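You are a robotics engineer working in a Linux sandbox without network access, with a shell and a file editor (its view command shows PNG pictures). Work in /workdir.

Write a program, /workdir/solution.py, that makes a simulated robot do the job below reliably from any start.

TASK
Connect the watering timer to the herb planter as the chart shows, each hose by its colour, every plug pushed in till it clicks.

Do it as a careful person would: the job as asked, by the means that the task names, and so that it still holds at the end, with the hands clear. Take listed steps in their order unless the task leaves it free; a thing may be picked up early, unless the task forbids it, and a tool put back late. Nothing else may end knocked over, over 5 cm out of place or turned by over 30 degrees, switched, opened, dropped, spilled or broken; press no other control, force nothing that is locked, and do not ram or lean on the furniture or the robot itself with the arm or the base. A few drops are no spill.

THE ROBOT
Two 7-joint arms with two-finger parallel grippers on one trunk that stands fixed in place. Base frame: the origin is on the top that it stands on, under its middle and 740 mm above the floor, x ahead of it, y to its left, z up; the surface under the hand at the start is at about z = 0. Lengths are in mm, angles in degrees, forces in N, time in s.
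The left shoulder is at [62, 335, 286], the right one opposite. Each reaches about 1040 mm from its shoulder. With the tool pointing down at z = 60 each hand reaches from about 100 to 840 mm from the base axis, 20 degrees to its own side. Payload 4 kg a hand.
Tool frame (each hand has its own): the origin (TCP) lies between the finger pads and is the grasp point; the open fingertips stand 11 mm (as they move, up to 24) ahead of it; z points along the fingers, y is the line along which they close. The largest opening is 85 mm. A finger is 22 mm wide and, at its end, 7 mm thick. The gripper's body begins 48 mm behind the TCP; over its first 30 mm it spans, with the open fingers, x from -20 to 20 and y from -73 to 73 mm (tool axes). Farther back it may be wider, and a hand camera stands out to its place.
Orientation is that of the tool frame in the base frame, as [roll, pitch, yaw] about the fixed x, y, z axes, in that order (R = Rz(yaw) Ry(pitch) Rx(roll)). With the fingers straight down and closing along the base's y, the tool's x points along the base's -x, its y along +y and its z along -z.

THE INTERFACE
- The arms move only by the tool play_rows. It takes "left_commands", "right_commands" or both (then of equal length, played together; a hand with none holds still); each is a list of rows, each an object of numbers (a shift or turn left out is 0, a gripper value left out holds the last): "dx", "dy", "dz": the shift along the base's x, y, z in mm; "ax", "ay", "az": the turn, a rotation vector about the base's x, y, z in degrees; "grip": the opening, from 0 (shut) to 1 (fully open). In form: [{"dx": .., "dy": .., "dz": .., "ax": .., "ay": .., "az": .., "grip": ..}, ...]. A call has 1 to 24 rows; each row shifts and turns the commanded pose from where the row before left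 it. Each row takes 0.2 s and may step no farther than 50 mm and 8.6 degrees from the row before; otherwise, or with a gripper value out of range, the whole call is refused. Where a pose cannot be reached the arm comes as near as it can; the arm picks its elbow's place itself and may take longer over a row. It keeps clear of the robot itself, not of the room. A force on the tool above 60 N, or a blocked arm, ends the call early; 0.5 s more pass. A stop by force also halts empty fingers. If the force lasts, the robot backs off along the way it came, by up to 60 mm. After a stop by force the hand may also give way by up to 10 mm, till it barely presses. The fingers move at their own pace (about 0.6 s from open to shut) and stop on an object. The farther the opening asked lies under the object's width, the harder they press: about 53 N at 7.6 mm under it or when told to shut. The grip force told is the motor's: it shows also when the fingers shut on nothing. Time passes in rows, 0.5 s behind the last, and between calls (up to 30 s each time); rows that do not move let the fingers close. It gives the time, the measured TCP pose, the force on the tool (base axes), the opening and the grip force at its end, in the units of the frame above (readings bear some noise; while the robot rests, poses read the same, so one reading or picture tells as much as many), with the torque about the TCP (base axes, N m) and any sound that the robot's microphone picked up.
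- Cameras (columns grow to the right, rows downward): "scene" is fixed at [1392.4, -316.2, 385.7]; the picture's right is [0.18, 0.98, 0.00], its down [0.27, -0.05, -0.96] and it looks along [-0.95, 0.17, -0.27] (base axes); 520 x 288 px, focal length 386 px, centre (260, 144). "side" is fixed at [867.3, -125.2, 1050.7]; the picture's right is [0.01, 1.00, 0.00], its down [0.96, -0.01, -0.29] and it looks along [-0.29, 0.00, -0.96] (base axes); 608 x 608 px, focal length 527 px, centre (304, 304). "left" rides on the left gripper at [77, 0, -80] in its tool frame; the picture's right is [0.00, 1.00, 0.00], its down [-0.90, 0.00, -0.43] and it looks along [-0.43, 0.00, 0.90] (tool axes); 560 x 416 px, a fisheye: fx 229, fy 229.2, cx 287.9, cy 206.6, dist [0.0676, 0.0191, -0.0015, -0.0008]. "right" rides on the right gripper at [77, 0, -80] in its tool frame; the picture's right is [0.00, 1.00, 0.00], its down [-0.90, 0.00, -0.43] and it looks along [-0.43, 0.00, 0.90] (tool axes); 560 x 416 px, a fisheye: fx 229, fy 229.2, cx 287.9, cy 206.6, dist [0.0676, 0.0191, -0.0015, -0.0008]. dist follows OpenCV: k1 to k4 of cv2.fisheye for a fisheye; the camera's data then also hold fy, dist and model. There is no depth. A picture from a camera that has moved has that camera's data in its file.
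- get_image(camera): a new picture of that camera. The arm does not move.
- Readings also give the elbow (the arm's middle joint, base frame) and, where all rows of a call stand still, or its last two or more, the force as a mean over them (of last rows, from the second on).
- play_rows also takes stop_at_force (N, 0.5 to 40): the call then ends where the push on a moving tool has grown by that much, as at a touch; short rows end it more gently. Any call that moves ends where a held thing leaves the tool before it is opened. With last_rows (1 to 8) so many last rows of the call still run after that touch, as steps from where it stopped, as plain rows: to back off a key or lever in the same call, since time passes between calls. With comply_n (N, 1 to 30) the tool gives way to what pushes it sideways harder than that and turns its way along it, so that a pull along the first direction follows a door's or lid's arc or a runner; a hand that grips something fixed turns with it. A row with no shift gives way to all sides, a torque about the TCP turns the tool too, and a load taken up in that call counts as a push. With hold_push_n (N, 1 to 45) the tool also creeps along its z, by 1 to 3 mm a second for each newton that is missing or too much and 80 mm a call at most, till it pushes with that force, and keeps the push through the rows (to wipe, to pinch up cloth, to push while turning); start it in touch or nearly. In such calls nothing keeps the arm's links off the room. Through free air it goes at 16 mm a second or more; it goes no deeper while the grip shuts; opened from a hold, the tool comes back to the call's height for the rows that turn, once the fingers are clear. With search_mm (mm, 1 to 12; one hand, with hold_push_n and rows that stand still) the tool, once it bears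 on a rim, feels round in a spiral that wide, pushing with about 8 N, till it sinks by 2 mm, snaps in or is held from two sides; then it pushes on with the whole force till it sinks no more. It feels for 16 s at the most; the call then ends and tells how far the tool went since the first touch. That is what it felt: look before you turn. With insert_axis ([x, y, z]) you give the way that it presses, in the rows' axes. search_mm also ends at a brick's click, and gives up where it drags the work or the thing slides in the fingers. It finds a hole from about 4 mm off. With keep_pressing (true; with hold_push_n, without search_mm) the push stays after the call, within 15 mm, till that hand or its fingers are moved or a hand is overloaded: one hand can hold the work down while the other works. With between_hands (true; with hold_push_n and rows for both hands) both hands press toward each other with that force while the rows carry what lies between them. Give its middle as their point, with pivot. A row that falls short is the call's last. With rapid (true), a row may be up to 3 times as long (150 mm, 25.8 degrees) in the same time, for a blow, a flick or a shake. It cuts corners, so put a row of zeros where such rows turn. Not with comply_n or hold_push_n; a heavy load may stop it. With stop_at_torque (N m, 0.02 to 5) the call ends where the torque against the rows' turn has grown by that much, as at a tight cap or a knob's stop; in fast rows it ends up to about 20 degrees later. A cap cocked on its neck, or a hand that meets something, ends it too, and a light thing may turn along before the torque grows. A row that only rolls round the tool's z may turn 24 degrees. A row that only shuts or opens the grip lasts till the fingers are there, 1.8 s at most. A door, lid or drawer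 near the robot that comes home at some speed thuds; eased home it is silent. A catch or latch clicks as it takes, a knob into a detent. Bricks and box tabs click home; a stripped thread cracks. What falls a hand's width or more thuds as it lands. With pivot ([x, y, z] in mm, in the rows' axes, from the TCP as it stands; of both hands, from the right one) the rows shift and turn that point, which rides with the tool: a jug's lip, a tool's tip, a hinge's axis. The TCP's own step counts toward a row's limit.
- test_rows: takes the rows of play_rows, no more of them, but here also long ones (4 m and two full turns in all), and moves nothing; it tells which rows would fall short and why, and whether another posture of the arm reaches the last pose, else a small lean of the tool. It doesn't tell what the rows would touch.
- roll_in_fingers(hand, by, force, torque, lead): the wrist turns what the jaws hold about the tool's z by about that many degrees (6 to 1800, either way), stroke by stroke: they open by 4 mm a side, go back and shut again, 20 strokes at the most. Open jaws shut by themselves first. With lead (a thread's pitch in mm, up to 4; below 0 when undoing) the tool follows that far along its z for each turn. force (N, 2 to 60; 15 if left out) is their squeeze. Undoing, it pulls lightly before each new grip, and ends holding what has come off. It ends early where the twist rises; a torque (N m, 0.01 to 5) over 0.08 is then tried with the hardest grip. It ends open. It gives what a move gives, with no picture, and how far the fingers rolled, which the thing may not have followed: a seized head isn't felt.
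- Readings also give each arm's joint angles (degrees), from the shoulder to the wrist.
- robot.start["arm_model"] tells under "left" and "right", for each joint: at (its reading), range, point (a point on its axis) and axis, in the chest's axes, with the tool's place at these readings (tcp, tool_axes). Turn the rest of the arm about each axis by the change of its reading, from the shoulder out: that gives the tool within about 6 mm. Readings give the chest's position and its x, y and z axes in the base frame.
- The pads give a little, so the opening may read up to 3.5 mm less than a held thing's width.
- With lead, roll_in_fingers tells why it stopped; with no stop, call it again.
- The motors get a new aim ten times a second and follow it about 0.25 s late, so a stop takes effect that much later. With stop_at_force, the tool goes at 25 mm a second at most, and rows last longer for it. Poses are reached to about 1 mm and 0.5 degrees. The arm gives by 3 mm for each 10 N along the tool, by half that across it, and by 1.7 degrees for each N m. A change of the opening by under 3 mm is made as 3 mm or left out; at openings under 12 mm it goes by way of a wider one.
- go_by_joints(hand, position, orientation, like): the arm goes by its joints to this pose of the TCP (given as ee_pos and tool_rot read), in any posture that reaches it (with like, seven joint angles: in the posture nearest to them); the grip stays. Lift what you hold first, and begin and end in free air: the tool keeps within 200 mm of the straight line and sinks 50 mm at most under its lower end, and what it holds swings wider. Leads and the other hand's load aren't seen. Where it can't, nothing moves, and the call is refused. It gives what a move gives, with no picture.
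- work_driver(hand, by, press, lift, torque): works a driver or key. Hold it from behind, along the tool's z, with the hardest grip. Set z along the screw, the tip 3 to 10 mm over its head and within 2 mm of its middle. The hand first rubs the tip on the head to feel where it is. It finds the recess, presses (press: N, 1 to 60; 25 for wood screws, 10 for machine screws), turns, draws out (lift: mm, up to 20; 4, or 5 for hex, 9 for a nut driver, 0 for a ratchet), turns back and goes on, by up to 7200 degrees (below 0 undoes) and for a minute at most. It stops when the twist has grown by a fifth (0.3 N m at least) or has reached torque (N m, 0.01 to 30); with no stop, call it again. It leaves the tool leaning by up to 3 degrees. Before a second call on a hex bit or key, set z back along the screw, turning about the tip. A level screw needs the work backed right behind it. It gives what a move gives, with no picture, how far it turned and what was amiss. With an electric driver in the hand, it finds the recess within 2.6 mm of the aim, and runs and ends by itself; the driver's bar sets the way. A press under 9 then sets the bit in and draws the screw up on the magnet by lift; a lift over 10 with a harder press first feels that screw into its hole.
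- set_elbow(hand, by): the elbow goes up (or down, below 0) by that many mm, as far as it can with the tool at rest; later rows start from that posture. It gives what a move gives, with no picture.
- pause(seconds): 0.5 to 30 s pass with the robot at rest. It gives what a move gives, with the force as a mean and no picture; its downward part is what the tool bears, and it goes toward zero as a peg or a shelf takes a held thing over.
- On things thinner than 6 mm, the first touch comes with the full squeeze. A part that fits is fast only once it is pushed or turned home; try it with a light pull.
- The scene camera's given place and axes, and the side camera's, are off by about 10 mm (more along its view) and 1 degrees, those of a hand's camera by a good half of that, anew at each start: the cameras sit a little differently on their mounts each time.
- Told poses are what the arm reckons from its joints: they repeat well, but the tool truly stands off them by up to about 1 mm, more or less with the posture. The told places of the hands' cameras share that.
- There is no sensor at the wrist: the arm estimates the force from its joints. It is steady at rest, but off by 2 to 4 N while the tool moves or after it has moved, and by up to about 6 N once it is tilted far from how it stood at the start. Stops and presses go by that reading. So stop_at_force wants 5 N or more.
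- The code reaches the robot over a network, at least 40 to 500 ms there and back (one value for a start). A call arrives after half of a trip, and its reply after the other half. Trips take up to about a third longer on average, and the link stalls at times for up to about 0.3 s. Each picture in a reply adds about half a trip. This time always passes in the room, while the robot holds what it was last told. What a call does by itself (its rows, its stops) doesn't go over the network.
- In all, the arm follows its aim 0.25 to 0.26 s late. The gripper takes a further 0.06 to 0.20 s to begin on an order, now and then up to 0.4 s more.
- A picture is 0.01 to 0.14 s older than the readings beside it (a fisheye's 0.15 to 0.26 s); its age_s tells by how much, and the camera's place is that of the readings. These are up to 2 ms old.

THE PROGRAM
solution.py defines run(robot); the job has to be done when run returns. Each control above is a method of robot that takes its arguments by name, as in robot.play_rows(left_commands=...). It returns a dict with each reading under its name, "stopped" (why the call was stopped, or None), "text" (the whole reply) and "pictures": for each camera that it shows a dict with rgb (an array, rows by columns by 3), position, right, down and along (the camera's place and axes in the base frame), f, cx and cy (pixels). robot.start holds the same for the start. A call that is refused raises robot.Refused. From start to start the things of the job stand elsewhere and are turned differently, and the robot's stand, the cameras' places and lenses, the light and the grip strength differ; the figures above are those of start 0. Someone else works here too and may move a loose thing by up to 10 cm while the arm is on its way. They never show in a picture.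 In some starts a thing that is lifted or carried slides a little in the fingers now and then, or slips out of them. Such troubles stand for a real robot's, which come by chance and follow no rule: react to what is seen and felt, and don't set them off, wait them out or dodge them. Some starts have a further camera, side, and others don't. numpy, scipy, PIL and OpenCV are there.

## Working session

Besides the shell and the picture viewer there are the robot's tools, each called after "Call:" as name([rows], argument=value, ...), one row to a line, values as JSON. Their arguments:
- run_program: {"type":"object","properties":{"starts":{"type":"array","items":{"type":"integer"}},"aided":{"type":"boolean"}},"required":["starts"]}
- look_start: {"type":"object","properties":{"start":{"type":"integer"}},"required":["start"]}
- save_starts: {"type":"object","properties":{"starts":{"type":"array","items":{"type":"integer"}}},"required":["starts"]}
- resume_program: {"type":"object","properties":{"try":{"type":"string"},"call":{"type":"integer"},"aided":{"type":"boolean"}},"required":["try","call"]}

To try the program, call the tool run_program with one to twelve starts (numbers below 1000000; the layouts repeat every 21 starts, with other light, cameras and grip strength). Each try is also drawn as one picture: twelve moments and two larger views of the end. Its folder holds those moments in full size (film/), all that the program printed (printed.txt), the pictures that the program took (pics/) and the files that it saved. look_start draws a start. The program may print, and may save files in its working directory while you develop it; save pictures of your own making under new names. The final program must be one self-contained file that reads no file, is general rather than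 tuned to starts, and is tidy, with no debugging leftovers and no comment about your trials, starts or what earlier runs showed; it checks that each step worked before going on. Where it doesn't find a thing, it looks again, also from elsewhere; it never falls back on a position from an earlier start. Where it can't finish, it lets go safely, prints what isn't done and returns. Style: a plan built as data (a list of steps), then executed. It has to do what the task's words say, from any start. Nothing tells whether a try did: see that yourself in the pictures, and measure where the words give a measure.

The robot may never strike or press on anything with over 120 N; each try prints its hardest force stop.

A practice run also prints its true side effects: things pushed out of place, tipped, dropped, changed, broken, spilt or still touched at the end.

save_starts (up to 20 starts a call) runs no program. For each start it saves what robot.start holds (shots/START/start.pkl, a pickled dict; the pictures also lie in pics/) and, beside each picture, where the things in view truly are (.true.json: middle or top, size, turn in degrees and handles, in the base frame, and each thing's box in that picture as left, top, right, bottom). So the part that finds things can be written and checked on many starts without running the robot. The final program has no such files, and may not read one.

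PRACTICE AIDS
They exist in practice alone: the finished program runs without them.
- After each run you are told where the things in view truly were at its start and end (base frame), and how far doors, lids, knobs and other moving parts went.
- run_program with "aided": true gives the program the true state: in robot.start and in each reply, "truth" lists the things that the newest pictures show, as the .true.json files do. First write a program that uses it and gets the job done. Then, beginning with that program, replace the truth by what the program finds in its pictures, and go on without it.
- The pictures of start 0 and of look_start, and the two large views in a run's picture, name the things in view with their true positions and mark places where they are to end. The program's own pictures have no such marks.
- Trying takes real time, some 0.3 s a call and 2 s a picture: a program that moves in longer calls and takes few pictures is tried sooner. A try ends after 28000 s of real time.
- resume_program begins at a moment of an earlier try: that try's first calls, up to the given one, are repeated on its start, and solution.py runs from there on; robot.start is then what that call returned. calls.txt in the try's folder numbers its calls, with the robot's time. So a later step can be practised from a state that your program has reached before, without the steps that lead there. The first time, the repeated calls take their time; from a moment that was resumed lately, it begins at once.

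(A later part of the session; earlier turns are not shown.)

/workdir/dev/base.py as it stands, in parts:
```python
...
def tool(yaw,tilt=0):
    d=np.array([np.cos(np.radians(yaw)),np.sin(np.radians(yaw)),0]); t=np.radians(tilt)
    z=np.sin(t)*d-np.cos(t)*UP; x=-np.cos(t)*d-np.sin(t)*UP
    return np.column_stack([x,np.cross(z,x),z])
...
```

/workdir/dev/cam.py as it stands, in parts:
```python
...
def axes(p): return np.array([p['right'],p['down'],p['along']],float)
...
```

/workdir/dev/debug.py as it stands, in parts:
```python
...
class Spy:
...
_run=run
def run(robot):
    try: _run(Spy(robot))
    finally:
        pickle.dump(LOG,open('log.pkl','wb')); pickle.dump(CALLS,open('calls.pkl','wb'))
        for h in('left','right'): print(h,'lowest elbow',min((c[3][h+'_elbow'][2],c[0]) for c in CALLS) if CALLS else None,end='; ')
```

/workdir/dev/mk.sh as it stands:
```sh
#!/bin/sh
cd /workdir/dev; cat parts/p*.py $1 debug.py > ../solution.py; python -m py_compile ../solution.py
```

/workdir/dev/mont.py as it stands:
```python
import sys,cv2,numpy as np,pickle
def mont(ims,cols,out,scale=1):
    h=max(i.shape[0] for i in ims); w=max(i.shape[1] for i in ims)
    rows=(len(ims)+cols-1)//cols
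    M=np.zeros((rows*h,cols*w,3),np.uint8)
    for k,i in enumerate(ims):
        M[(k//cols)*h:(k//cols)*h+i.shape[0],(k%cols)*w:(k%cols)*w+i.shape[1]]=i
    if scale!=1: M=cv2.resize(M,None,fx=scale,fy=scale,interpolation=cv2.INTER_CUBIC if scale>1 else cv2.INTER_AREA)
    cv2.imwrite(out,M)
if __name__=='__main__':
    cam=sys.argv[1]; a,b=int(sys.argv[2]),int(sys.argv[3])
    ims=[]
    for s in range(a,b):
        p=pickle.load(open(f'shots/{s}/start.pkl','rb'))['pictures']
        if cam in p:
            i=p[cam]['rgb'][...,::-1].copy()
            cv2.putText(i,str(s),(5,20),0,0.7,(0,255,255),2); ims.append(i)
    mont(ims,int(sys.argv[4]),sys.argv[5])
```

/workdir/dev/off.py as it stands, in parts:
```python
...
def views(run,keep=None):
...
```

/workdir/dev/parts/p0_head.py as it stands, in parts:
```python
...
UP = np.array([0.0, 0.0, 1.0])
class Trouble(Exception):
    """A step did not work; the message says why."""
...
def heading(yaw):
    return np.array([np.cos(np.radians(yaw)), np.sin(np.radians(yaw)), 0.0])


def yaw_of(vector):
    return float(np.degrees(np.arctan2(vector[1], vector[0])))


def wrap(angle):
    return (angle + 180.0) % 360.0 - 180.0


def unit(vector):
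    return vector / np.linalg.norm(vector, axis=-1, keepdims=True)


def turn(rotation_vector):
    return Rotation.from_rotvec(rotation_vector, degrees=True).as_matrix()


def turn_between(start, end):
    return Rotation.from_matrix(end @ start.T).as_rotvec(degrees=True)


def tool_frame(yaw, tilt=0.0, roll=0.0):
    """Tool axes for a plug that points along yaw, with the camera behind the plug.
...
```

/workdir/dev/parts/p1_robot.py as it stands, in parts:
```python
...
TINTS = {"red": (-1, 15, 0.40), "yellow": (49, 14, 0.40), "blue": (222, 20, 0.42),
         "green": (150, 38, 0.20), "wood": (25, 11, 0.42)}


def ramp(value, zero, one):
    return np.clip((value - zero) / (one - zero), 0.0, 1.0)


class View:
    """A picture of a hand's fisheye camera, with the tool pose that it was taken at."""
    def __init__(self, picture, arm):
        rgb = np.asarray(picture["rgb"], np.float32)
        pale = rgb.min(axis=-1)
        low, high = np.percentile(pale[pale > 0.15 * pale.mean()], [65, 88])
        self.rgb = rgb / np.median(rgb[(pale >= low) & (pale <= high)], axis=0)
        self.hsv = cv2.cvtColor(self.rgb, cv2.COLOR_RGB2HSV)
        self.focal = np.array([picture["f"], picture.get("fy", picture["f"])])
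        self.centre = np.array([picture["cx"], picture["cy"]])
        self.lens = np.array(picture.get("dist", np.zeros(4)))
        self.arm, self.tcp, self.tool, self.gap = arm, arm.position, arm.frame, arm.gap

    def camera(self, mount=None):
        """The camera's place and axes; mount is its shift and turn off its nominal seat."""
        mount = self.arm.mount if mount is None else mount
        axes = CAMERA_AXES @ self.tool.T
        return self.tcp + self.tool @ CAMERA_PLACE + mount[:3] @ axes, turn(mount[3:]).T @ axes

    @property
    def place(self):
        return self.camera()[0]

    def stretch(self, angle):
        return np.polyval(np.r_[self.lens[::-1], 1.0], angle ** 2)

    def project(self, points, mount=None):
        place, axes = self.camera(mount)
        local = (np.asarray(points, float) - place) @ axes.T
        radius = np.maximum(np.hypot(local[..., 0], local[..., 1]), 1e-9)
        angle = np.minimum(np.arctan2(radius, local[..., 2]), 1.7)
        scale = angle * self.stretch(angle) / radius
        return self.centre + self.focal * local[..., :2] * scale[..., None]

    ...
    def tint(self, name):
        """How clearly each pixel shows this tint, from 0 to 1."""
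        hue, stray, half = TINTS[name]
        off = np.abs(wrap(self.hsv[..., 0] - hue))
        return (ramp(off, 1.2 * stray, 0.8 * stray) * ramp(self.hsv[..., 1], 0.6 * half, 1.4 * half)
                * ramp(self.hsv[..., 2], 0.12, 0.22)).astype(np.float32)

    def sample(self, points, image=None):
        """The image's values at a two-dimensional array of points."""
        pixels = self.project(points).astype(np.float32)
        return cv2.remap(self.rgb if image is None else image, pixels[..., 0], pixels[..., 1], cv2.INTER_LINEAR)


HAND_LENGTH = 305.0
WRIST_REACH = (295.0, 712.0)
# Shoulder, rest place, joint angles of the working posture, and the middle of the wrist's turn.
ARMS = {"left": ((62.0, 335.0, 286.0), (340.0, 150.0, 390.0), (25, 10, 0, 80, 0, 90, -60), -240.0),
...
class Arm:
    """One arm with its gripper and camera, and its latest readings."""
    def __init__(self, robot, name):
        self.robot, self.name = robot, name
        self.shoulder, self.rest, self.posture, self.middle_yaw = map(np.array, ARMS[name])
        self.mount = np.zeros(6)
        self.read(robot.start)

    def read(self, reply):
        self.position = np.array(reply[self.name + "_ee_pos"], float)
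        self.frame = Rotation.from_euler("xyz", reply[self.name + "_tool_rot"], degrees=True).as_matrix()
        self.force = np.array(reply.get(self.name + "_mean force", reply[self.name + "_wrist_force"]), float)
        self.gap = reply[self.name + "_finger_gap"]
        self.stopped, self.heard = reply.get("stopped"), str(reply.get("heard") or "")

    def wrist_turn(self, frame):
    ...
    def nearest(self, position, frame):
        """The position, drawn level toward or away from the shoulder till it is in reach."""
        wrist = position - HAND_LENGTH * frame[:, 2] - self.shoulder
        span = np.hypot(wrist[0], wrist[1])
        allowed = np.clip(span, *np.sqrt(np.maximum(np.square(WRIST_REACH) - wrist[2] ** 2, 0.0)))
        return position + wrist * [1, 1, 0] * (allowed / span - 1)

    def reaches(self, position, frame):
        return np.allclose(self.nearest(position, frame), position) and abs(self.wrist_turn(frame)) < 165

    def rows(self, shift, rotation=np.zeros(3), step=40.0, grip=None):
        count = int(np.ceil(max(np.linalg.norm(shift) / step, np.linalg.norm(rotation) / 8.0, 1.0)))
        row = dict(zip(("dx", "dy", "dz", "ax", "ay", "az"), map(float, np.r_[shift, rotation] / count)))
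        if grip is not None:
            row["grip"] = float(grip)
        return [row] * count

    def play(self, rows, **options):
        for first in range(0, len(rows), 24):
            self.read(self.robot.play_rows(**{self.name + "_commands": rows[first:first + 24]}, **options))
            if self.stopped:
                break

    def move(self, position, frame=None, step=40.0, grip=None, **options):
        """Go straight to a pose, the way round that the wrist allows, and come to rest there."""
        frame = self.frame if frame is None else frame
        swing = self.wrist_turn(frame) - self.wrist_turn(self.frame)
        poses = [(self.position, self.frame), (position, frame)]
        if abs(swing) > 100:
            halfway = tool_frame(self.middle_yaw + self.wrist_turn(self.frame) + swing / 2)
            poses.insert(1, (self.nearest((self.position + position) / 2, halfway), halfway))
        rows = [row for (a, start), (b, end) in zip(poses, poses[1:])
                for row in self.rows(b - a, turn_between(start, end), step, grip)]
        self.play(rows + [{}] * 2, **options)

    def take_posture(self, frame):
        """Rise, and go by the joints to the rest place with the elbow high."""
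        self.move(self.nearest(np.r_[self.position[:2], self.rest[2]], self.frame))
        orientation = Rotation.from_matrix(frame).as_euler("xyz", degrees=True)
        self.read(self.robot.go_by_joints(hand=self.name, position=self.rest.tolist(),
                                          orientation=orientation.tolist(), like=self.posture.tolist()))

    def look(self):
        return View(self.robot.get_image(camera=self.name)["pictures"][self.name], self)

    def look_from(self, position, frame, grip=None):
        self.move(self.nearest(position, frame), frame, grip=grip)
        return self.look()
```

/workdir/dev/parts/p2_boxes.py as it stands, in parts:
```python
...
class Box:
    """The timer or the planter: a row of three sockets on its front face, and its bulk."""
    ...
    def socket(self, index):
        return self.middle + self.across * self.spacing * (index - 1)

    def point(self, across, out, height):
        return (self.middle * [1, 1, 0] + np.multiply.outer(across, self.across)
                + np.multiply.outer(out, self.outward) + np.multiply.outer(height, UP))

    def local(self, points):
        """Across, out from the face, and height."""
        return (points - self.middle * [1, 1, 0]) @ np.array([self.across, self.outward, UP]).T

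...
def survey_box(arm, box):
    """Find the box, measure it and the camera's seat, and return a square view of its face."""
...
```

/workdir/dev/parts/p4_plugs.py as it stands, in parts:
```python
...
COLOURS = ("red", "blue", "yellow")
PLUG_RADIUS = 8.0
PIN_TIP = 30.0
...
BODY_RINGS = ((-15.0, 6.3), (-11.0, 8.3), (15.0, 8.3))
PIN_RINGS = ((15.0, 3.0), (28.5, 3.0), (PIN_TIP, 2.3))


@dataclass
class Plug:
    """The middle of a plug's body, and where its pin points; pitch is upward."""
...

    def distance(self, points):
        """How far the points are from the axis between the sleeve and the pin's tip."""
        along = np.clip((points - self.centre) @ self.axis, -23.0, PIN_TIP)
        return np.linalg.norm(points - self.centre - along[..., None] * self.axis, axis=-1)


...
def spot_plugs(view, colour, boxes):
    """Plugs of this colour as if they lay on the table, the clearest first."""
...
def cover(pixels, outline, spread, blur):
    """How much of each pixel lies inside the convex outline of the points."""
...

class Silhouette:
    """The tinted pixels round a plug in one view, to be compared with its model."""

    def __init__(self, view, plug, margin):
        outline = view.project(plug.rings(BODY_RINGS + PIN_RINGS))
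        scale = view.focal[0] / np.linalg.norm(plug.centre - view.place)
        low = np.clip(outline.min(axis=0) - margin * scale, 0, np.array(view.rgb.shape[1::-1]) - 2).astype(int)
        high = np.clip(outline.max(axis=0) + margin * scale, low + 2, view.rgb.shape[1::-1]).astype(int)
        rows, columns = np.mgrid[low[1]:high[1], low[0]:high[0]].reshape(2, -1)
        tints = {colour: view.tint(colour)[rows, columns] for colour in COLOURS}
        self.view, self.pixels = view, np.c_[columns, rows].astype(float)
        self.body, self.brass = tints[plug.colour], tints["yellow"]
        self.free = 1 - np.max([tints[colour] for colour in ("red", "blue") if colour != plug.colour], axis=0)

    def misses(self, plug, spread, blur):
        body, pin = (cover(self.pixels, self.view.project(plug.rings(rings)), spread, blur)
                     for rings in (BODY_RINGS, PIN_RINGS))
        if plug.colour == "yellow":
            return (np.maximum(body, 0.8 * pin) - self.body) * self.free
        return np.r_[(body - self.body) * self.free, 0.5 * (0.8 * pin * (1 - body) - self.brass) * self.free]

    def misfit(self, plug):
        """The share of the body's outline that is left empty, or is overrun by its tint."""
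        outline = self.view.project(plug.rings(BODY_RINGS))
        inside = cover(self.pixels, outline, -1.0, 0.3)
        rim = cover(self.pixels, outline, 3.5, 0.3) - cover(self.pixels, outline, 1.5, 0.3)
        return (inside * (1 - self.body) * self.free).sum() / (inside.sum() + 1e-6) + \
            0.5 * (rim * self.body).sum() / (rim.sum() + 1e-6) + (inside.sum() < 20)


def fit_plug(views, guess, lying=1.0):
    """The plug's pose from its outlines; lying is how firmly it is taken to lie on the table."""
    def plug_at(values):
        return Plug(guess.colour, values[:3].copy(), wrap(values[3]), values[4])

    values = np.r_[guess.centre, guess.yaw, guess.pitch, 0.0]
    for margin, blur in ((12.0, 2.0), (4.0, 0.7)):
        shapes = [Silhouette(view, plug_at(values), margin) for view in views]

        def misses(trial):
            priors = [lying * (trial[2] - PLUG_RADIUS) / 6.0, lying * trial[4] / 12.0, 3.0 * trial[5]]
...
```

View /workdir/dev/a.png

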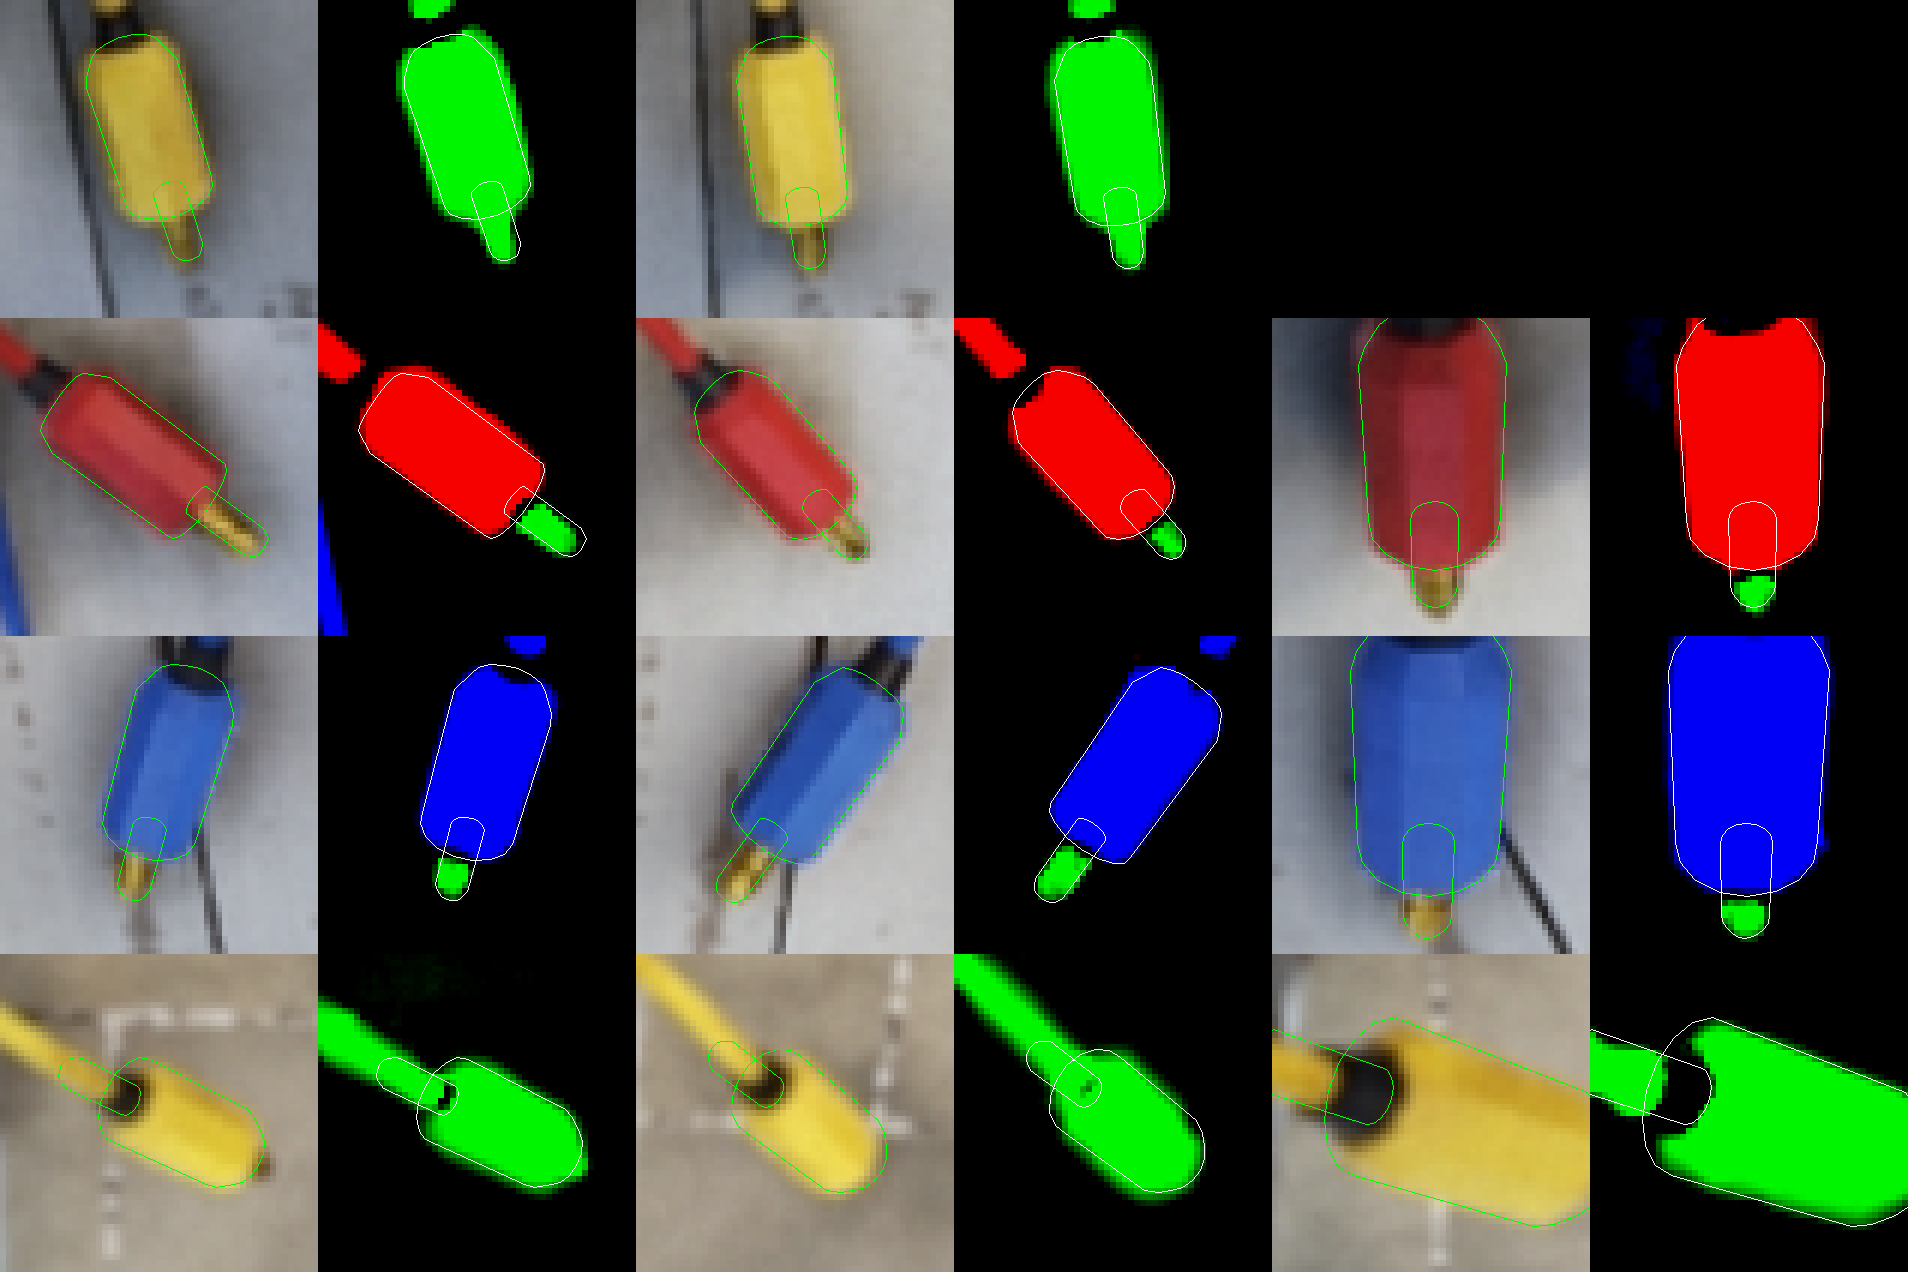

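```bash
cd /workdir/dev; python - <<'E'
s=open('parts/p4_plugs.py').read()
s=s.replace('''PIN_RINGS = ((15.0, 3.0), (28.5, 3.0), (PIN_TIP, 2.3))
''','''PIN_RINGS = ((15.0, 3.0), (28.5, 3.0), (PIN_TIP, 2.3))
SLEEVE_RINGS = ((-23.0, 3.3), (-15.0, 4.5))
''')
i=s.index('class Silhouette:')
s=s[:i]+'''class Silhouette:
    """The pixels round a plug in one view, to be compared with its model."""

    def __init__(self, view, plug, margin):
        outline = view.project(plug.rings(SLEEVE_RINGS + BODY_RINGS + PIN_RINGS))
        scale = view.focal[0] / np.linalg.norm(plug.centre - view.place)
        size = np.array(view.rgb.shape[1::-1])
        low = np.clip(outline.min(axis=0) - margin * scale, 0, size - 2).astype(int)
        high = np.clip(outline.max(axis=0) + margin * scale, low + 2, size).astype(int)
        rows, columns = np.mgrid[low[1]:high[1], low[0]:high[0]].reshape(2, -1)
        tints = {colour: view.tint(colour)[rows, columns] for colour in COLOURS}
        self.view, self.pixels = view, np.c_[columns, rows].astype(float)
        self.free = 1 - np.max([tints[colour] for colour in ("red", "blue") if colour != plug.colour], axis=0)
        value = view.hsv[rows, columns, 2]
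        inside = tints[plug.colour] > 0.9
        bright = np.median(value[inside]) if inside.any() else 1.0
        self.dark = ramp(value, 0.6 * bright, 0.3 * bright)
        self.body, self.brass = tints[plug.colour] * ramp(value, 0.3 * bright, 0.6 * bright), tints["yellow"]

    def misses(self, plug, spread, blur):
        body, pin, sleeve = (cover(self.pixels, self.view.project(plug.rings(rings)), grow, blur)
                             for rings, grow in ((BODY_RINGS, spread), (PIN_RINGS, 0.0), (SLEEVE_RINGS, 0.0)))
        along = (self.view.place - plug.centre) @ plug.axis
        from_behind, from_ahead = ramp(along, -10.0, -20.0), ramp(along, 10.0, 20.0)
        pin, sleeve = pin * (1 - body * (1 - from_ahead)), sleeve * (1 - body * (1 - from_behind))
        body = body * (1 - sleeve) * (1 - pin)
        if plug.colour == "yellow":
            tinted = [body + 0.8 * pin - np.maximum(self.body, self.brass * (1 - self.dark * (1 - pin)))]
        else:
            tinted = [body - self.body, 0.4 * (0.8 * pin - self.brass)]
        return (np.array(tinted + [0.6 * (sleeve - self.dark)]) * self.free).ravel()

    def misfit(self, plug):
        """The share of the body's outline that is left empty, or is overrun by its tint."""
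        outline = self.view.project(plug.rings(BODY_RINGS))
        inside = cover(self.pixels, outline, -1.0, 0.3)
        rim = cover(self.pixels, outline, 3.5, 0.3) - cover(self.pixels, outline, 1.5, 0.3)
        empty = (inside * (1 - self.body) * self.free).sum() / (inside.sum() + 1e-6)
        return empty + 0.5 * (rim * self.body).sum() / (rim.sum() + 1e-6) + (inside.sum() < 20)


def fit_plug(views, guess):
    """The plug's pose from its outlines in these views; either end of the guess may be the pin."""
    def plug_at(values):
        return Plug(guess.colour, values[:3].copy(), wrap(values[3]), values[4])

    def fit(values, shapes, blur):
        def misses(trial):
            priors = [(trial[2] - PLUG_RADIUS) / 10.0, trial[4] / 25.0, 3.0 * trial[5]]
            return np.concatenate([shape.misses(plug_at(trial), trial[5], blur) for shape in shapes] + [priors])
        return least_squares(misses, values, x_scale=[1, 1, 1, 3, 3, 0.3], max_nfev=25, ftol=1e-4)

    shapes = [Silhouette(view, guess, 18.0) for view in views]
    starts = ((guess.yaw, guess.pitch), (guess.yaw + 180, -guess.pitch), (guess.yaw, -45), (guess.yaw + 180, -45))
    values = min((fit(np.r_[guess.centre, yaw, pitch, 0.0], shapes, 1.5) for yaw, pitch in starts),
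                 key=lambda result: result.cost).x
    shapes = [Silhouette(view, plug_at(values), 4.0) for view in views]
    plug = plug_at(fit(values, shapes, 0.7).x)
    plug.misfit = max(shape.misfit(plug) for shape in shapes)
    return plug


'''
open('parts/p4_plugs.py','w').write(s)
s=open('parts/p1_robot.py').read()
s=s.replace('''        hue, stray, half = TINTS[name]
        off = np.abs(wrap(self.hsv[..., 0] - hue))
        return (ramp(off, 1.2 * stray, 0.8 * stray) * ramp(self.hsv[..., 1], 0.6 * half, 1.4 * half)
                * ramp(self.hsv[..., 2], 0.12, 0.22)).astype(np.float32)
''','''        if name not in self.tints:
            hue, stray, half = TINTS[name]
            off = np.abs(wrap(self.hsv[..., 0] - hue))
            self.tints[name] = (ramp(off, 1.2 * stray, 0.8 * stray) * ramp(self.hsv[..., 1], 0.6 * half, 1.4 * half)
                                * ramp(self.hsv[..., 2], 0.12, 0.22)).astype(np.float32)
        return self.tints[name]
''')
s=s.replace("self.hsv = cv2.cvtColor(self.rgb, cv2.COLOR_RGB2HSV)","self.hsv, self.tints = cv2.cvtColor(self.rgb, cv2.COLOR_RGB2HSV), {}")
s=s.replace(''',
         "green": (150, 38, 0.20), "wood": (25, 11, 0.42)}''','}')
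open('parts/p1_robot.py','w').write(s)
E
cat > t11.py <<'E'
from off import *
import time
E=[]
for s in (7,30,13,24,26,10):
    A=views(f'011_start{s}')
    T={(t['name'].split()[0],tuple(t['centre'])):t for v in A for t in v.meta['truth'] if t['name'].endswith('plug')}
    for h in ('right','left'):
      o=[]
      for c in COLOURS:
        V=[v for v in A if v.meta['tag']=='plug '+c and v.arm.name==h]
        if not V: continue
        p=min(spot_plugs(V[0],c,[]),key=lambda p:np.linalg.norm(p.centre-V[0].tcp))
        t=min((t for k,t in T.items() if k[0]==c),key=lambda t:np.linalg.norm(t['centre']-p.centre))
        t0=time.time(); q=fit_plug(V,p); dt=time.time()-t0
        e=q.centre+7.5*q.axis-t['centre']; ty=t['yaw']+(90 if h=='right' else -90); e=np.array([e@heading(ty),e@heading(ty+90),e[2]])
        o.append(f"{c[0]}{len(V)} e({e[0]:.1f} {e[1]:.1f} {e[2]:.1f}) y{wrap(q.yaw-ty):.0f} p{q.pitch:.1f}/{t.get('tilt')} m{q.misfit:.2f}")
      print(s,h[0],' | '.join(o))
print(dt)
E
export OMP_NUM_THREADS=1; time python t11.py
```

```text
7 r r3 e(1.1 -0.1 -1.8) y1 p1.2/90 m0.11 | b3 e(-0.5 0.1 -0.9) y-90 p5.3/95 m0.09 | y3 e(-10.7 0.3 4.5) y-172 p21.6/62 m0.18
7 l r3 e(1.5 -0.1 0.6) y-0 p1.4/89 m0.11 | b3 e(-0.0 -0.2 0.7) y11 p1.4/90 m0.19 | y3 e(0.7 -1.0 0.0) y-1 p0.1/90 m0.15
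30 r r3 e(0.4 0.3 -0.2) y1 p-0.2/90 m0.12 | b3 e(0.7 -0.2 0.5) y1 p2.6/90 m0.12 | y2 e(0.4 -0.4 -1.1) y0 p0.8/90 m0.07
30 l r2 e(0.6 -0.2 -1.8) y-2 p5.1/90 m0.03 | b3 e(0.2 0.3 -0.5) y-1 p0.1/90 m0.13 | y2 e(0.2 0.3 -1.5) y-1 p1.8/90 m0.09
13 r r3 e(0.4 0.0 0.3) y-0 p2.0/90 m0.10 | b3 e(0.3 0.5 1.5) y1 p1.0/88 m0.12 | y2 e(0.4 -0.7 0.3) y0 p0.5/90 m0.11
13 l r3 e(0.4 0.2 0.2) y-1 p3.7/90 m0.10 | b3 e(1.0 -0.1 0.8) y-0 p4.1/90 m0.09 | y3 e(0.1 0.6 0.3) y-0 p0.8/90 m0.14
24 r r3 e(1.4 -0.5 3.3) y-0 p-1.9/88 m0.12 | b2 e(1.6 -0.2 2.4) y1 p2.9/90 m0.05 | y3 e(0.7 -0.6 3.4) y-0 p-3.2/88 m0.16
24 l r2 e(2.5 -0.2 -3.1) y-1 p7.6/90 m0.04 | b3 e(0.0 0.1 -0.1) y0 p0.2/90 m0.13 | y2 e(0.5 -0.4 -1.0) y-1 p-0.7/90 m0.10
26 r r2 e(2.2 -0.1 0.4) y-0 p4.5/90 m0.04 | b3 e(1.7 0.3 1.5) y0 p-1.1/88 m0.11 | y3 e(1.9 -0.5 -0.2) y0 p-1.7/90 m0.15
26 l r3 e(1.1 0.6 0.5) y-0 p1.4/90 m0.11 | b3 e(0.4 0.4 0.7) y-0 p0.8/90 m0.12 | y3 e(0.5 0.4 0.8) y-1 p-2.1/88 m0.16
10 r r2 e(0.9 -0.7 1.0) y1 p4.6/90 m0.03 | b2 e(1.3 -1.0 1.6) y0 p5.6/90 m0.05 | y3 e(-0.2 -0.1 1.5) y-0 p-3.6/88 m0.16
10 l r3 e(0.1 -0.4 1.1) y-1 p2.3/90 m0.11 | b3 e(-0.0 -0.6 2.1) y-1 p0.1/89 m0.13 | y2 e(0.7 -0.4 -0.3) y-1 p0.5/90 m0.08
0.8055083751678467
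real	1m8.179s
user	1m3.058s
sys	0m0.850s
```

```bash
cd /workdir/dev; python - <<'E'
s=open('parts/p4_plugs.py').read()
s=s.replace('''SLEEVE_RINGS = ((-23.0, 3.3), (-15.0, 4.5))
''','''SLEEVE_RINGS = ((-23.0, 3.3), (-15.0, 4.5))
HOSE_RINGS = ((-34.0, 2.8), (-23.0, 2.8))
''')
s=s.replace('''        body, pin, sleeve = (cover(self.pixels, self.view.project(plug.rings(rings)), grow, blur)
                             for rings, grow in ((BODY_RINGS, spread), (PIN_RINGS, 0.0), (SLEEVE_RINGS, 0.0)))
''','''        parts = ((BODY_RINGS, spread, blur), (PIN_RINGS, 0.0, blur), (SLEEVE_RINGS, 0.0, blur), (HOSE_RINGS, 0.0, 1.5))
        body, pin, sleeve, hose = (cover(self.pixels, self.view.project(plug.rings(rings)), grow, soft)
                                   for rings, grow, soft in parts)
''')
s=s.replace('''        body = body * (1 - sleeve) * (1 - pin)
''','''        sleeve = sleeve * (1 - hose * from_behind)
        body = np.maximum(body * (1 - pin), hose) * (1 - sleeve)
''')
s=s.replace('''        empty = (inside * (1 - self.body) * self.free).sum()''','''        empty = (inside * (1 - np.maximum.reduce([self.body, self.brass, self.dark])) * self.free).sum()''')
s=s.replace('''    def distance(self, points):
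        """How far the points''','''    def moved(self, shift, rotation):
        """The plug after it has been turned about the origin and then shifted."""
        axis = rotation @ self.axis
        return Plug(self.colour, shift + rotation @ self.centre, yaw_of(axis), np.degrees(np.arcsin(axis[2])))

    def distance(self, points):
        """How far the points''')
open('parts/p4_plugs.py','w').write(s)
s=open('parts/p1_robot.py').read()
s=s.replace('''HAND_LENGTH = 305.0
WRIST_REACH = (295.0, 712.0)
''','''UPPER_ARM, FOREARM, HAND_LENGTH = 421.0, 314.0, 305.0
WRIST_REACH = (295.0, 712.0)
# The upper arm leans no farther than this, to stay above what stands beside the shoulder.
LEAN = np.radians(62.0)
''')
s=s.replace('''        allowed = np.clip(span, *np.sqrt(np.maximum(np.square(WRIST_REACH) - wrist[2] ** 2, 0.0)))
''','''        least, most = np.sqrt(np.maximum(np.square(WRIST_REACH) - wrist[2] ** 2, 0.0))
        drop = min(wrist[2] - UPPER_ARM * np.cos(LEAN), 0.0)
        allowed = np.clip(span, least, min(most, UPPER_ARM * np.sin(LEAN) + np.sqrt(max(FOREARM ** 2 - drop ** 2, 0.0))))
''')
s=s.replace('''        self.stopped, self.heard = reply.get("stopped"), str(reply.get("heard") or "")
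''','''        self.stopped = reply.get("stopped")
        self.listen(reply)

    def listen(self, reply):
        self.clicked |= any(word in str(reply.get("heard")) for word in ("snap", "click"))
''')
s=s.replace('''        self.mount = np.zeros(6)
        self.read''','''        self.mount, self.clicked = np.zeros(6), False
        self.read''')
s=s.replace('''        return View(self.robot.get_image(camera=self.name)["pictures"][self.name], self)
''','''        reply = self.robot.get_image(camera=self.name)
        self.listen(reply)
        return View(reply["pictures"][self.name], self)

    def set_gap(self, gap):
        self.play([{"grip": gap / FULL_GAP}, {}, {}])
''')
s=s.replace('''    def rows(self, shift, rotation=np.zeros(3), step=40.0, grip=None):''','''    def rows(self, shift, rotation=np.zeros(3), step=40.0, gap=None):''')
s=s.replace('''        if grip is not None:
            row["grip"] = float(grip)''','''        if gap is not None:
            row["grip"] = gap / FULL_GAP''')
s=s.replace("grip=None","gap=None").replace("step, grip)]","step, gap)]").replace("grip=grip","gap=gap")
s=s.replace('''UPPER_ARM, FOREARM,''','''FULL_GAP = 85.0
UPPER_ARM, FOREARM,''')
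open('parts/p1_robot.py','w').write(s)
E
cat > parts/p5_hands.py <<'E'
# ---------------------------------------------------------------- taking a plug

FINGERTIP = 23.5
# The bulk of the nearly shut gripper, the wrist and the camera, as corner points in the tool's axes.
HAND_BULK = np.array(
    [(sx * x, sy * y, z) for x, y, z in ((11, 22, 23), (11, 22, -12), (14, 46, -28), (18, 57, -50), (20, 66, -66),
                                         (20, 66, -82), (40, 18, -95), (44, 20, -150), (20, 46, -150))
     for sx in (-1, 1) for sy in (-1, 1)]
    + [(x, y, z) for x in (60, 98) for y in (-24, 24) for z in (-72, -130)], float)


@dataclass
class Grasp:
    position: np.ndarray
    frame: np.ndarray
    gap: float
    away: np.ndarray
    square: bool
    cost: float
    crowded: float = 0.0


def clearance(position, frame, boxes):
    bulk = position + HAND_BULK @ frame.T
    return min(box.distance(bulk).min() for box in boxes)


def occupied(views, points):
    """How surely each point lies in a hose or plug: it has to look tinted from every side."""
    return np.min([view.sample(points[None], view.coloured)[0] for view in views], axis=0)


def grasps(plug):
    """Ways to set the fingers round the plug's body; a square one holds it fit for its socket."""
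    for tilt, roll, gap, along, lowest in product((15, 22, 30, 8, 0), (0, 8, -8, 16, -16, 24, -24, 32, -32),
                                                  (28, 23), (-3, 2, -8, 7, -13), (1.2, 6.3)):
        frame, away = tool_frame(plug.yaw, tilt, roll), turn(heading(plug.yaw) * roll) @ UP
        tip = plug.centre + along * plug.axis + 5.0 * frame[:, 2]
        corner = tip[2] - 11.0 * abs(frame[2, 0]) - (gap / 2 + 7.0) * abs(frame[2, 1])
        lift = max(lowest - corner, 0.0) / away[2] if plug.centre[2] > 0 else 0.0
        if lift > 8.5:
            continue
        slant = tilt - plug.pitch
        square = abs(roll) < 10 and 0 <= slant <= 31 and abs(along + 3) < 6 and lift < 7.5
        cost = abs(slant - 15) / 15 + abs(roll) / 8 + abs(along + 3) / 5 + (28 - gap) / 10 + lift / 4 + 4 * (not square)
        yield Grasp(tip + lift * away - FINGERTIP * frame[:, 2], frame, gap, away, square, cost)


def choose_grasp(arm, plug, views, boxes):
    """The best grasp that the arm reaches, clear of the boxes and, if it can be, of the hoses."""
    best = None
    for grasp in sorted(grasps(plug), key=lambda grasp: grasp.cost):
        if best is not None and grasp.cost >= best.cost:
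            break
        if not all(arm.reaches(grasp.position + up * grasp.away, grasp.frame) for up in (0, 50)):
            continue
        if clearance(grasp.position, grasp.frame, boxes) < 4:
            continue
        side = np.arange(10.0, grasp.gap / 2 + 8.5, 2.0)
        fingers = np.array(list(product(np.linspace(-11, 11, 7), np.r_[side, -side], [FINGERTIP])))
        room = (grasp.position + fingers @ grasp.frame.T + np.multiply.outer((1.5, 6, 13, 22, 32), grasp.away)[:, None])
        room = room.reshape(-1, 3)
        grasp.crowded = float((occupied(views, room[plug.distance(room) > 10.5]) > 0.5).sum())
        grasp.cost += min(grasp.crowded, 8) + grasp.crowded / 4
        if best is None or grasp.cost < best.cost:
            best = grasp
    if best is None:
        raise Trouble("there is no room for the hand at the plug")
    return best


@dataclass
class Hold:
    """Where the plug sits between the pads: its middle in the tool's axes, and the tool's tilt to it."""
    colour: str
    x: float
    z: float
    slant: float

    @property
    def axis(self):
        return np.array([-np.cos(np.radians(self.slant)), 0.0, np.sin(np.radians(self.slant))])

    @property
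    def centre(self):
        return np.array([self.x, 0.0, self.z])

    @property
    def tip(self):
        return self.centre + PIN_TIP * self.axis

    def plug(self, position, frame):
        axis = frame @ self.axis
        return Plug(self.colour, position + frame @ self.centre, yaw_of(axis), np.degrees(np.arcsin(axis[2])))


def hold_of(arm, plug):
    centre, axis = (plug.centre - arm.position) @ arm.frame, plug.axis @ arm.frame
    return Hold(plug.colour, centre[0], centre[2], np.degrees(np.arctan2(axis[2], -axis[0])))


def fit_hold(view, guess):
    """How the plug sits in the fingers in this view."""
    def plug_at(values):
        return Hold(guess.colour, *values[:3]).plug(view.tcp + values[3] * view.tool[:, 1], view.tool)

    start = np.array([guess.x, guess.z, guess.slant, 0.0])
    values = start
    for margin, blur in ((12.0, 2.5), (3.0, 0.8)):
        shape = Silhouette(view, plug_at(values), margin)
        values = least_squares(lambda trial: np.r_[shape.misses(plug_at(trial), 0.0, blur), (trial - start) / [6, 6, 12, 2]],
                               values, x_scale=[1, 1, 2, 1], max_nfev=25, ftol=1e-4).x
    return Hold(guess.colour, *values[:3]), shape.misfit(plug_at(values))


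E
cat > parts/p6_job.py <<'E'
# ---------------------------------------------------------------- the steps

@dataclass
class Step:
    """One end of a hose into one socket."""
    colour: str
    box: Box
    socket: int
    arm: Arm
    done: bool = False
    tries: int = 0
    trouble: str = ""

    @property
    def mouth(self):
        return self.box.socket(self.socket)

    def __str__(self):
        return f"the {self.colour} hose into the {('left', 'middle', 'right')[self.socket]} socket of the {self.box.name}"


SEATED = 16.5
SAFE_HEIGHT = 150.0


def crossing(view_points):
    """The point nearest to the rays from each view through its point."""
    across = [np.eye(3) - np.outer(*[unit(point - view.place)] * 2) for view, point in view_points]
    return np.linalg.solve(sum(across), sum(part @ view.place for part, (view, _) in zip(across, view_points)))


class Job:
    def __init__(self, robot):
        self.arms = [Arm(robot, "left"), Arm(robot, "right")]
        self.timer, self.planter = Box("timer", 60.0, (198, 100, 100)), Box("planter", 110.0, (362, 130, 190))
        self.boxes = [self.timer, self.planter]
        self.plan = []

    def side(self, box):
        """+1 or -1: the way along the face that leads away from the other box."""
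        other = self.planter if box is self.timer else self.timer
        return -np.sign(box.local(other.middle)[0])

    def rise(self, arm):
        if arm.position[2] < SAFE_HEIGHT - 5:
            arm.move(arm.nearest(np.r_[arm.position[:2], SAFE_HEIGHT], arm.frame))

    def park(self, arm):
        self.rise(arm)
        arm.move(arm.rest, tool_frame(-135, 10))

    def is_loose(self, step, view, plug):
        """Whether a plug seen in this view is free, and is the end meant for the step's box."""
        ray = unit(plug.centre - view.place)
        for other in self.plan:
            seat = other.mouth + SEATED * other.box.outward - view.place
            if other.done and other.colour == step.colour and np.linalg.norm(np.cross(seat, ray)) < 22:
                return False
        across, out, _ = step.box.local(plug.centre)
        half = np.linalg.norm(self.timer.middle - self.planter.middle) / 2
        alone = any(other.done and other.colour == step.colour for other in self.plan)
        return -70 < out < 420 and (alone or across * self.side(step.box) > -half)

    def find_plug(self, step):
        """Look along the table for the step's plug, and measure it from two sides."""
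        arm, box, side = step.arm, step.box, self.side(step.box)
        frame = tool_frame(yaw_of(box.across * side), 10)
        self.rise(arm)
        for along, out in ((90, 120), (-70, 130), (60, 250), (220, 90), (-120, 260), (-230, 130)):
            view = arm.look_from(box.point(side * along, out, 230), frame, gap=28)
            spotted = [plug for plug in spot_plugs(view, step.colour, self.boxes) if self.is_loose(step, view, plug)]
            for rough in spotted[:2]:
                across, out, _ = box.local(rough.centre)
                views = [arm.look_from(box.point(across - 10 * side, place, SAFE_HEIGHT), frame)
                         for place in (max(out, 20) + 70, max(out - 60, 35))]
                sights = [(view, rough.centre)]
                for near in views:
                    again = [plug.centre for plug in spot_plugs(near, step.colour, self.boxes)
                             if np.linalg.norm(plug.centre - rough.centre) < 45]
                    sights += [(near, centre) for centre in again[:1]]
                if len(sights) == 3:
                    rough.centre = crossing(sights)
                plug = fit_plug(views, rough)
                note("fit", plug)
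                if plug.misfit < 0.25:
                    return plug, views
        raise Trouble("its plug was not found")

    def take(self, step, plug, views):
        """Grip the plug by its body and return how it sits."""
        arm = step.arm
        grasp = choose_grasp(arm, settled(plug), views, self.boxes)
        arm.move(arm.nearest(grasp.position + grasp.away * (SAFE_HEIGHT - grasp.position[2]), grasp.frame), grasp.frame)
        views = views + [arm.look_from(grasp.position + 45 * grasp.away, grasp.frame, gap=grasp.gap)]
        plug = fit_plug(views, plug)
        note("refit", plug)
        if plug.misfit > 0.25:
            raise Trouble("its plug is no longer where it was seen")
        plug = settled(plug)
        grasp = choose_grasp(arm, plug, views, self.boxes)
        note("grasp", grasp)
        arm.move(grasp.position + 24 * grasp.away, grasp.frame, gap=grasp.gap)
        arm.move(grasp.position, grasp.frame, step=6, stop_at_force=10)
        if np.linalg.norm(arm.position - grasp.position) > 3.5:
            raise Trouble("a finger came down on something beside the plug")
        arm.set_gap(0)
        note("gap", arm.gap, arm.position - grasp.position, arm.force)
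        self.check_grip(arm)
        return hold_of(arm, plug), grasp

    def check_grip(self, arm):
        if not 14.0 < arm.gap < 18.5:
            raise Trouble("the plug is not between the fingers")

    def carry(self, arm, position, frame, step=25.0):
        arm.move(position, frame, step)
        self.check_grip(arm)

    def lift(self, step, grasp):
        """Lift the plug and bring it away from the face, where the hand is free to turn."""
        arm, box = step.arm, step.box
        back = -10 * heading(yaw_of(-arm.frame[:, 0]))
        self.carry(arm, arm.nearest(arm.position + back + grasp.away * max(80 - arm.position[2], 15), arm.frame), arm.frame, 15)
        across, out, height = box.local(arm.position)
        if out < 80:
            self.carry(arm, box.point(across, 85, height), arm.frame)

    def lay_down(self, step, hold):
        raise Trouble("lay down")

    def connect(self, step):
        arm, box = step.arm, step.box
        plug, views = self.find_plug(step)
        hold, grasp = self.take(step, plug, views)
        TAG[0] = "shut"
        first, misfit = fit_hold(arm.look(), hold)
        note("hold", hold, first, misfit)
        self.lift(step, grasp)
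        frame = tool_frame(yaw_of(-box.outward), hold.slant)
        front = step.mouth - frame @ hold.tip
        self.carry(arm, arm.nearest(front + 55 * box.outward + 20 * UP, frame), frame)
        self.carry(arm, front + 12 * box.outward, frame, 12)
        TAG[0] = "front"
        second, misfit = fit_hold(arm.look(), first)
        note("hold", second, misfit)
        TAG[0] = ""
        push_home(arm, step.mouth, box.outward, hold)
        self.let_go(arm, box)

    def let_go(self, arm, box):
        arm.set_gap(28)
        arm.move(arm.position + 30 * UP + 5 * box.outward, step=12)
        arm.move(arm.nearest(np.r_[arm.position[:2], SAFE_HEIGHT] + 25 * box.outward, arm.frame))


def settled(plug):
    """The plug, put exactly flat on the table if it was measured to lie about so."""
    if abs(plug.centre[2] - PLUG_RADIUS) < 4.5 and abs(plug.pitch) < 9:
        return Plug(plug.colour, np.r_[plug.centre[:2], PLUG_RADIUS], plug.yaw, 0.0, plug.misfit)
    return plug


def push_home(arm, mouth, outward, hold):
    """Push the held plug into the socket, keeping it straight, till it clicks."""
    frame, across = tool_frame(yaw_of(-outward), hold.slant), np.cross(UP, outward)

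    def nudge(shift, rotation):
        shift = shift - np.cross(np.radians(rotation), arm.frame @ hold.tip)
        arm.play(arm.rows(shift / 2, rotation / 2) * 2)

    def tip_miss():
        miss = mouth - arm.position - arm.frame @ hold.tip
        return miss @ outward, miss - (miss @ outward) * outward

    for _ in range(4):
        depth, aside = tip_miss()
        if abs(depth + 3) < 1.5 and np.linalg.norm(aside) < 0.4:
            break
        nudge(aside + (depth + 3) * outward, turn_between(arm.frame, frame))
    rest, arm.clicked = arm.force, False
    for _ in range(24):
        depth, aside = tip_miss()
        load = arm.force - rest
        push, skew = load @ outward, turn_between(arm.frame, frame)
        note("push", "d %.1f u %.1f z %.1f | pitch %.1f yaw %.1f roll %.1f | Fn %.1f Fu %.1f Fz %.1f" % (
            depth, aside @ across, aside[2], skew @ across, skew[2], skew @ outward, push, load @ across, load[2]))
        if arm.clicked or push > 42 or arm.stopped:
            break
        if depth < 3:
            nudge(0.7 * aside - 3 * outward, skew)
        else:
            nudge(0.12 * (load - push * outward) - 2.5 * outward, skew + 0.27 * across)
    for _ in range(6):
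        load = arm.force - rest
        if np.linalg.norm(load) < 5:
            break
        push = load @ outward
        nudge(0.5 * push * outward + 0.12 * (load - push * outward), turn_between(arm.frame, frame) - 0.06 * push * across)
        note("unload", tip_miss(), arm.force - rest)
    if not arm.clicked:
        raise Trouble("the plug did not click")


E
cat > x_job.py <<'E'
def note(*a):
    def f(x):
        if isinstance(x,Plug): return f'{x.colour} {x.centre} y{x.yaw:.1f} p{x.pitch:.1f} m{x.misfit:.2f}'
        if isinstance(x,Hold): return f'(x{x.x:.1f} z{x.z:.1f} s{x.slant:.1f} tip{x.tip[[0,2]]})'
        if isinstance(x,Grasp): return f'tilt {np.degrees(np.arcsin(-x.frame[2,0])):.0f} roll {np.degrees(np.arccos(x.away[2])):.0f} gap {x.gap} z {x.position[2]:.1f} sq {x.square} cost {x.cost:.1f} crowd {x.crowded}'
        if isinstance(x,(float,np.floating)): return '%.2f'%x
        return str(x)
    print(f'[{CALLS[-1][0] if CALLS else 0}]',*map(f,a))
def run(robot):
    j=Job(robot); L,R=j.arms
    for a in (L,R): a.take_posture(tool_frame(-135,10))
    for a,b in ((L,j.planter),(R,j.timer)):
        TAG[0]='box'; survey_box(a,b); note(b.middle,yaw_of(b.outward),a.mount)
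        if a is L: j.park(a)
    TAG[0]='chart'
    for ac,tilt in ((0,22),(-100,22)): R.look_from(j.timer.point(ac,-70,345),tool_frame(yaw_of(-j.timer.outward),tilt))
    j.plan=[Step(c,j.timer,i,R) for c,i in (('yellow',2),('blue',1),('red',0))]+[Step(c,j.planter,i,L) for c,i in (('yellow',0),('red',1),('blue',2))]
    for s in j.plan:
        note('STEP',s); TAG[0]=''
        if s.arm is L and R.position[2]<300: j.park(R)
        try: j.connect(s); s.done=True
        except Trouble as e:
            note('TROUBLE',e); j.let_go(s.arm,s.box)
    j.park(L); TAG[0]='end'; L.look(); R.look()
    print('RESULT',[s.done for s in j.plan])
E
python - <<'E'
s=open('parts/p1_robot.py').read()
s=s.replace('''    def sample(self, points, image=None):''','''    @property
    def coloured(self):
        if "any" not in self.tints:
            self.tints["any"] = np.minimum(sum(self.tint(name) for name in TINTS), 1.0)
        return self.tints["any"]

    def sample(self, points, image=None):''')
open('parts/p1_robot.py','w').write(s)
s=open('debug.py').read()
s=s.replace("""    try: _run(Spy(robot))
    finally:
""","""    import sys
    out=sys.stdout; sys.stdout=open('notes.txt','w')
    try: _run(Spy(robot))
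    finally:
        sys.stdout.close(); sys.stdout=out
        for l in open('notes.txt'):
            if 'TROUBLE' in l or 'RESULT' in l or 'STOPPED' in l: print(l.strip()[:150])
""")
open('debug.py','w').write(s)
E
python t11.py | head -3; ./mk.sh x_job.py
```

```text
7 r r3 e(1.2 -0.1 -2.0) y1 p-0.1/90 m0.04 | b3 e(-0.4 0.0 -1.1) y-89 p4.3/95 m0.02 | y3 e(0.4 0.7 -1.6) y3 p-27.7/62 m0.08
7 l r3 e(1.5 -0.1 0.5) y-0 p0.2/89 m0.02 | b3 e(0.0 -0.2 0.5) y11 p0.3/90 m0.10 | y3 e(0.8 -1.0 -0.1) y-1 p-0.8/90 m0.05
30 r r3 e(0.5 0.3 -0.4) y0 p-0.8/90 m0.02 | b3 e(0.7 -0.3 0.3) y1 p1.4/90 m0.03 | y2 e(0.4 -0.4 -1.2) y-0 p-1.5/90 m0.03
```

Call:
run_program(starts=[21,1], aided=true)

```text
start 21: the program ran to its end; ended at 325 s after 231 calls; force stops 0; side effects: none; picture: runs/013_start21/film.png
truly, at the start (base frame, mm): red hose middle [571.0, -129.0, 3.0]; red hose plug middle [784.0, -350.0, 8.0], turned -136.0 degrees; red hose plug middle [359.0, 92.0, 8.0], turned -136.0 degrees; blue hose middle [527.0, -3.0, 3.0]; blue hose plug middle [755.0, -207.0, 8.0], turned -132.0 degrees; blue hose plug middle [298.0, 202.0, 8.0], turned -132.0 degrees; yellow hose middle [448.0, -53.0, 3.0]; yellow hose plug middle [644.0, -289.0, 8.0], turned -140.0 degrees; yellow hose plug middle [252.0, 183.0, 8.0], turned -140.0 degrees; watering chart middle [397.0, -503.0, 133.0], turned 140.0 degrees
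truly, at the end (base frame, mm): red hose middle [539.0, -93.0, 11.0]; red hose plug middle [607.0, -340.0, 45.0], turned 135.0 degrees; red hose plug middle [330.0, 123.0, 9.0], turned -131.0 degrees; blue hose middle [482.0, -65.0, 20.0]; blue hose plug middle [565.0, -298.0, 45.0], turned 135.0 degrees; blue hose plug middle [247.0, 20.0, 45.0], turned -45.0 degrees; yellow hose middle [440.0, -19.0, 11.0]; yellow hose plug middle [522.0, -256.0, 45.0], turned 135.0 degrees; yellow hose plug middle [235.0, 203.0, 9.0], turned -143.0 degrees; watering chart middle [397.0, -503.0, 133.0], turned 140.0 degrees
[174] TROUBLE there is no room for the hand at the plug
[190] TROUBLE the plug is not between the fingers
RESULT [True, True, True, False, False, True]
left lowest elbow (546.0, 17); right lowest elbow (414.2, 143);

start 1: the program ran to its end; ended at 397 s after 248 calls; force stops 0; side effects: none; picture: runs/013_start1/film.png
truly, at the start (base frame, mm): red hose middle [520.0, -208.0, 3.0]; red hose plug middle [738.0, -423.0, 8.0], turned -135.0 degrees; red hose plug middle [302.0, 7.0, 8.0], turned -135.0 degrees; blue hose middle [468.0, -115.0, 3.0]; blue hose plug middle [691.0, -326.0, 8.0], turned -133.0 degrees; blue hose plug middle [246.0, 96.0, 8.0], turned -133.0 degrees; yellow hose middle [455.0, -271.0, 3.0]; yellow hose plug middle [640.0, -515.0, 8.0], turned -143.0 degrees; yellow hose plug middle [270.0, -26.0, 8.0], turned -143.0 degrees; watering chart middle [332.0, -617.0, 133.0], turned 148.0 degrees
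truly, at the end (base frame, mm): red hose middle [552.0, -151.0, 11.0]; red hose plug middle [536.0, -411.0, 45.0], turned 135.0 degrees; red hose plug middle [360.0, 39.0, 9.0], turned -108.0 degrees; blue hose middle [415.0, -134.0, 29.0]; blue hose plug middle [494.0, -369.0, 45.0], turned 135.0 degrees; blue hose plug middle [176.0, -51.0, 45.0], turned -46.0 degrees; yellow hose middle [489.0, -143.0, 18.0]; yellow hose plug middle [452.0, -326.0, 45.0], turned 135.0 degrees; yellow hose plug middle [331.0, -206.0, 45.0], turned -45.0 degrees
[207] STOPPED stopped in row 2 (left hand): the held thing left the tool; the commanded pose is now the measured one
[207] TROUBLE the plug is not between the fingers
RESULT [True, True, True, True, False, True]
left lowest elbow (548.0, 17); right lowest elbow (491.0, 127);
```

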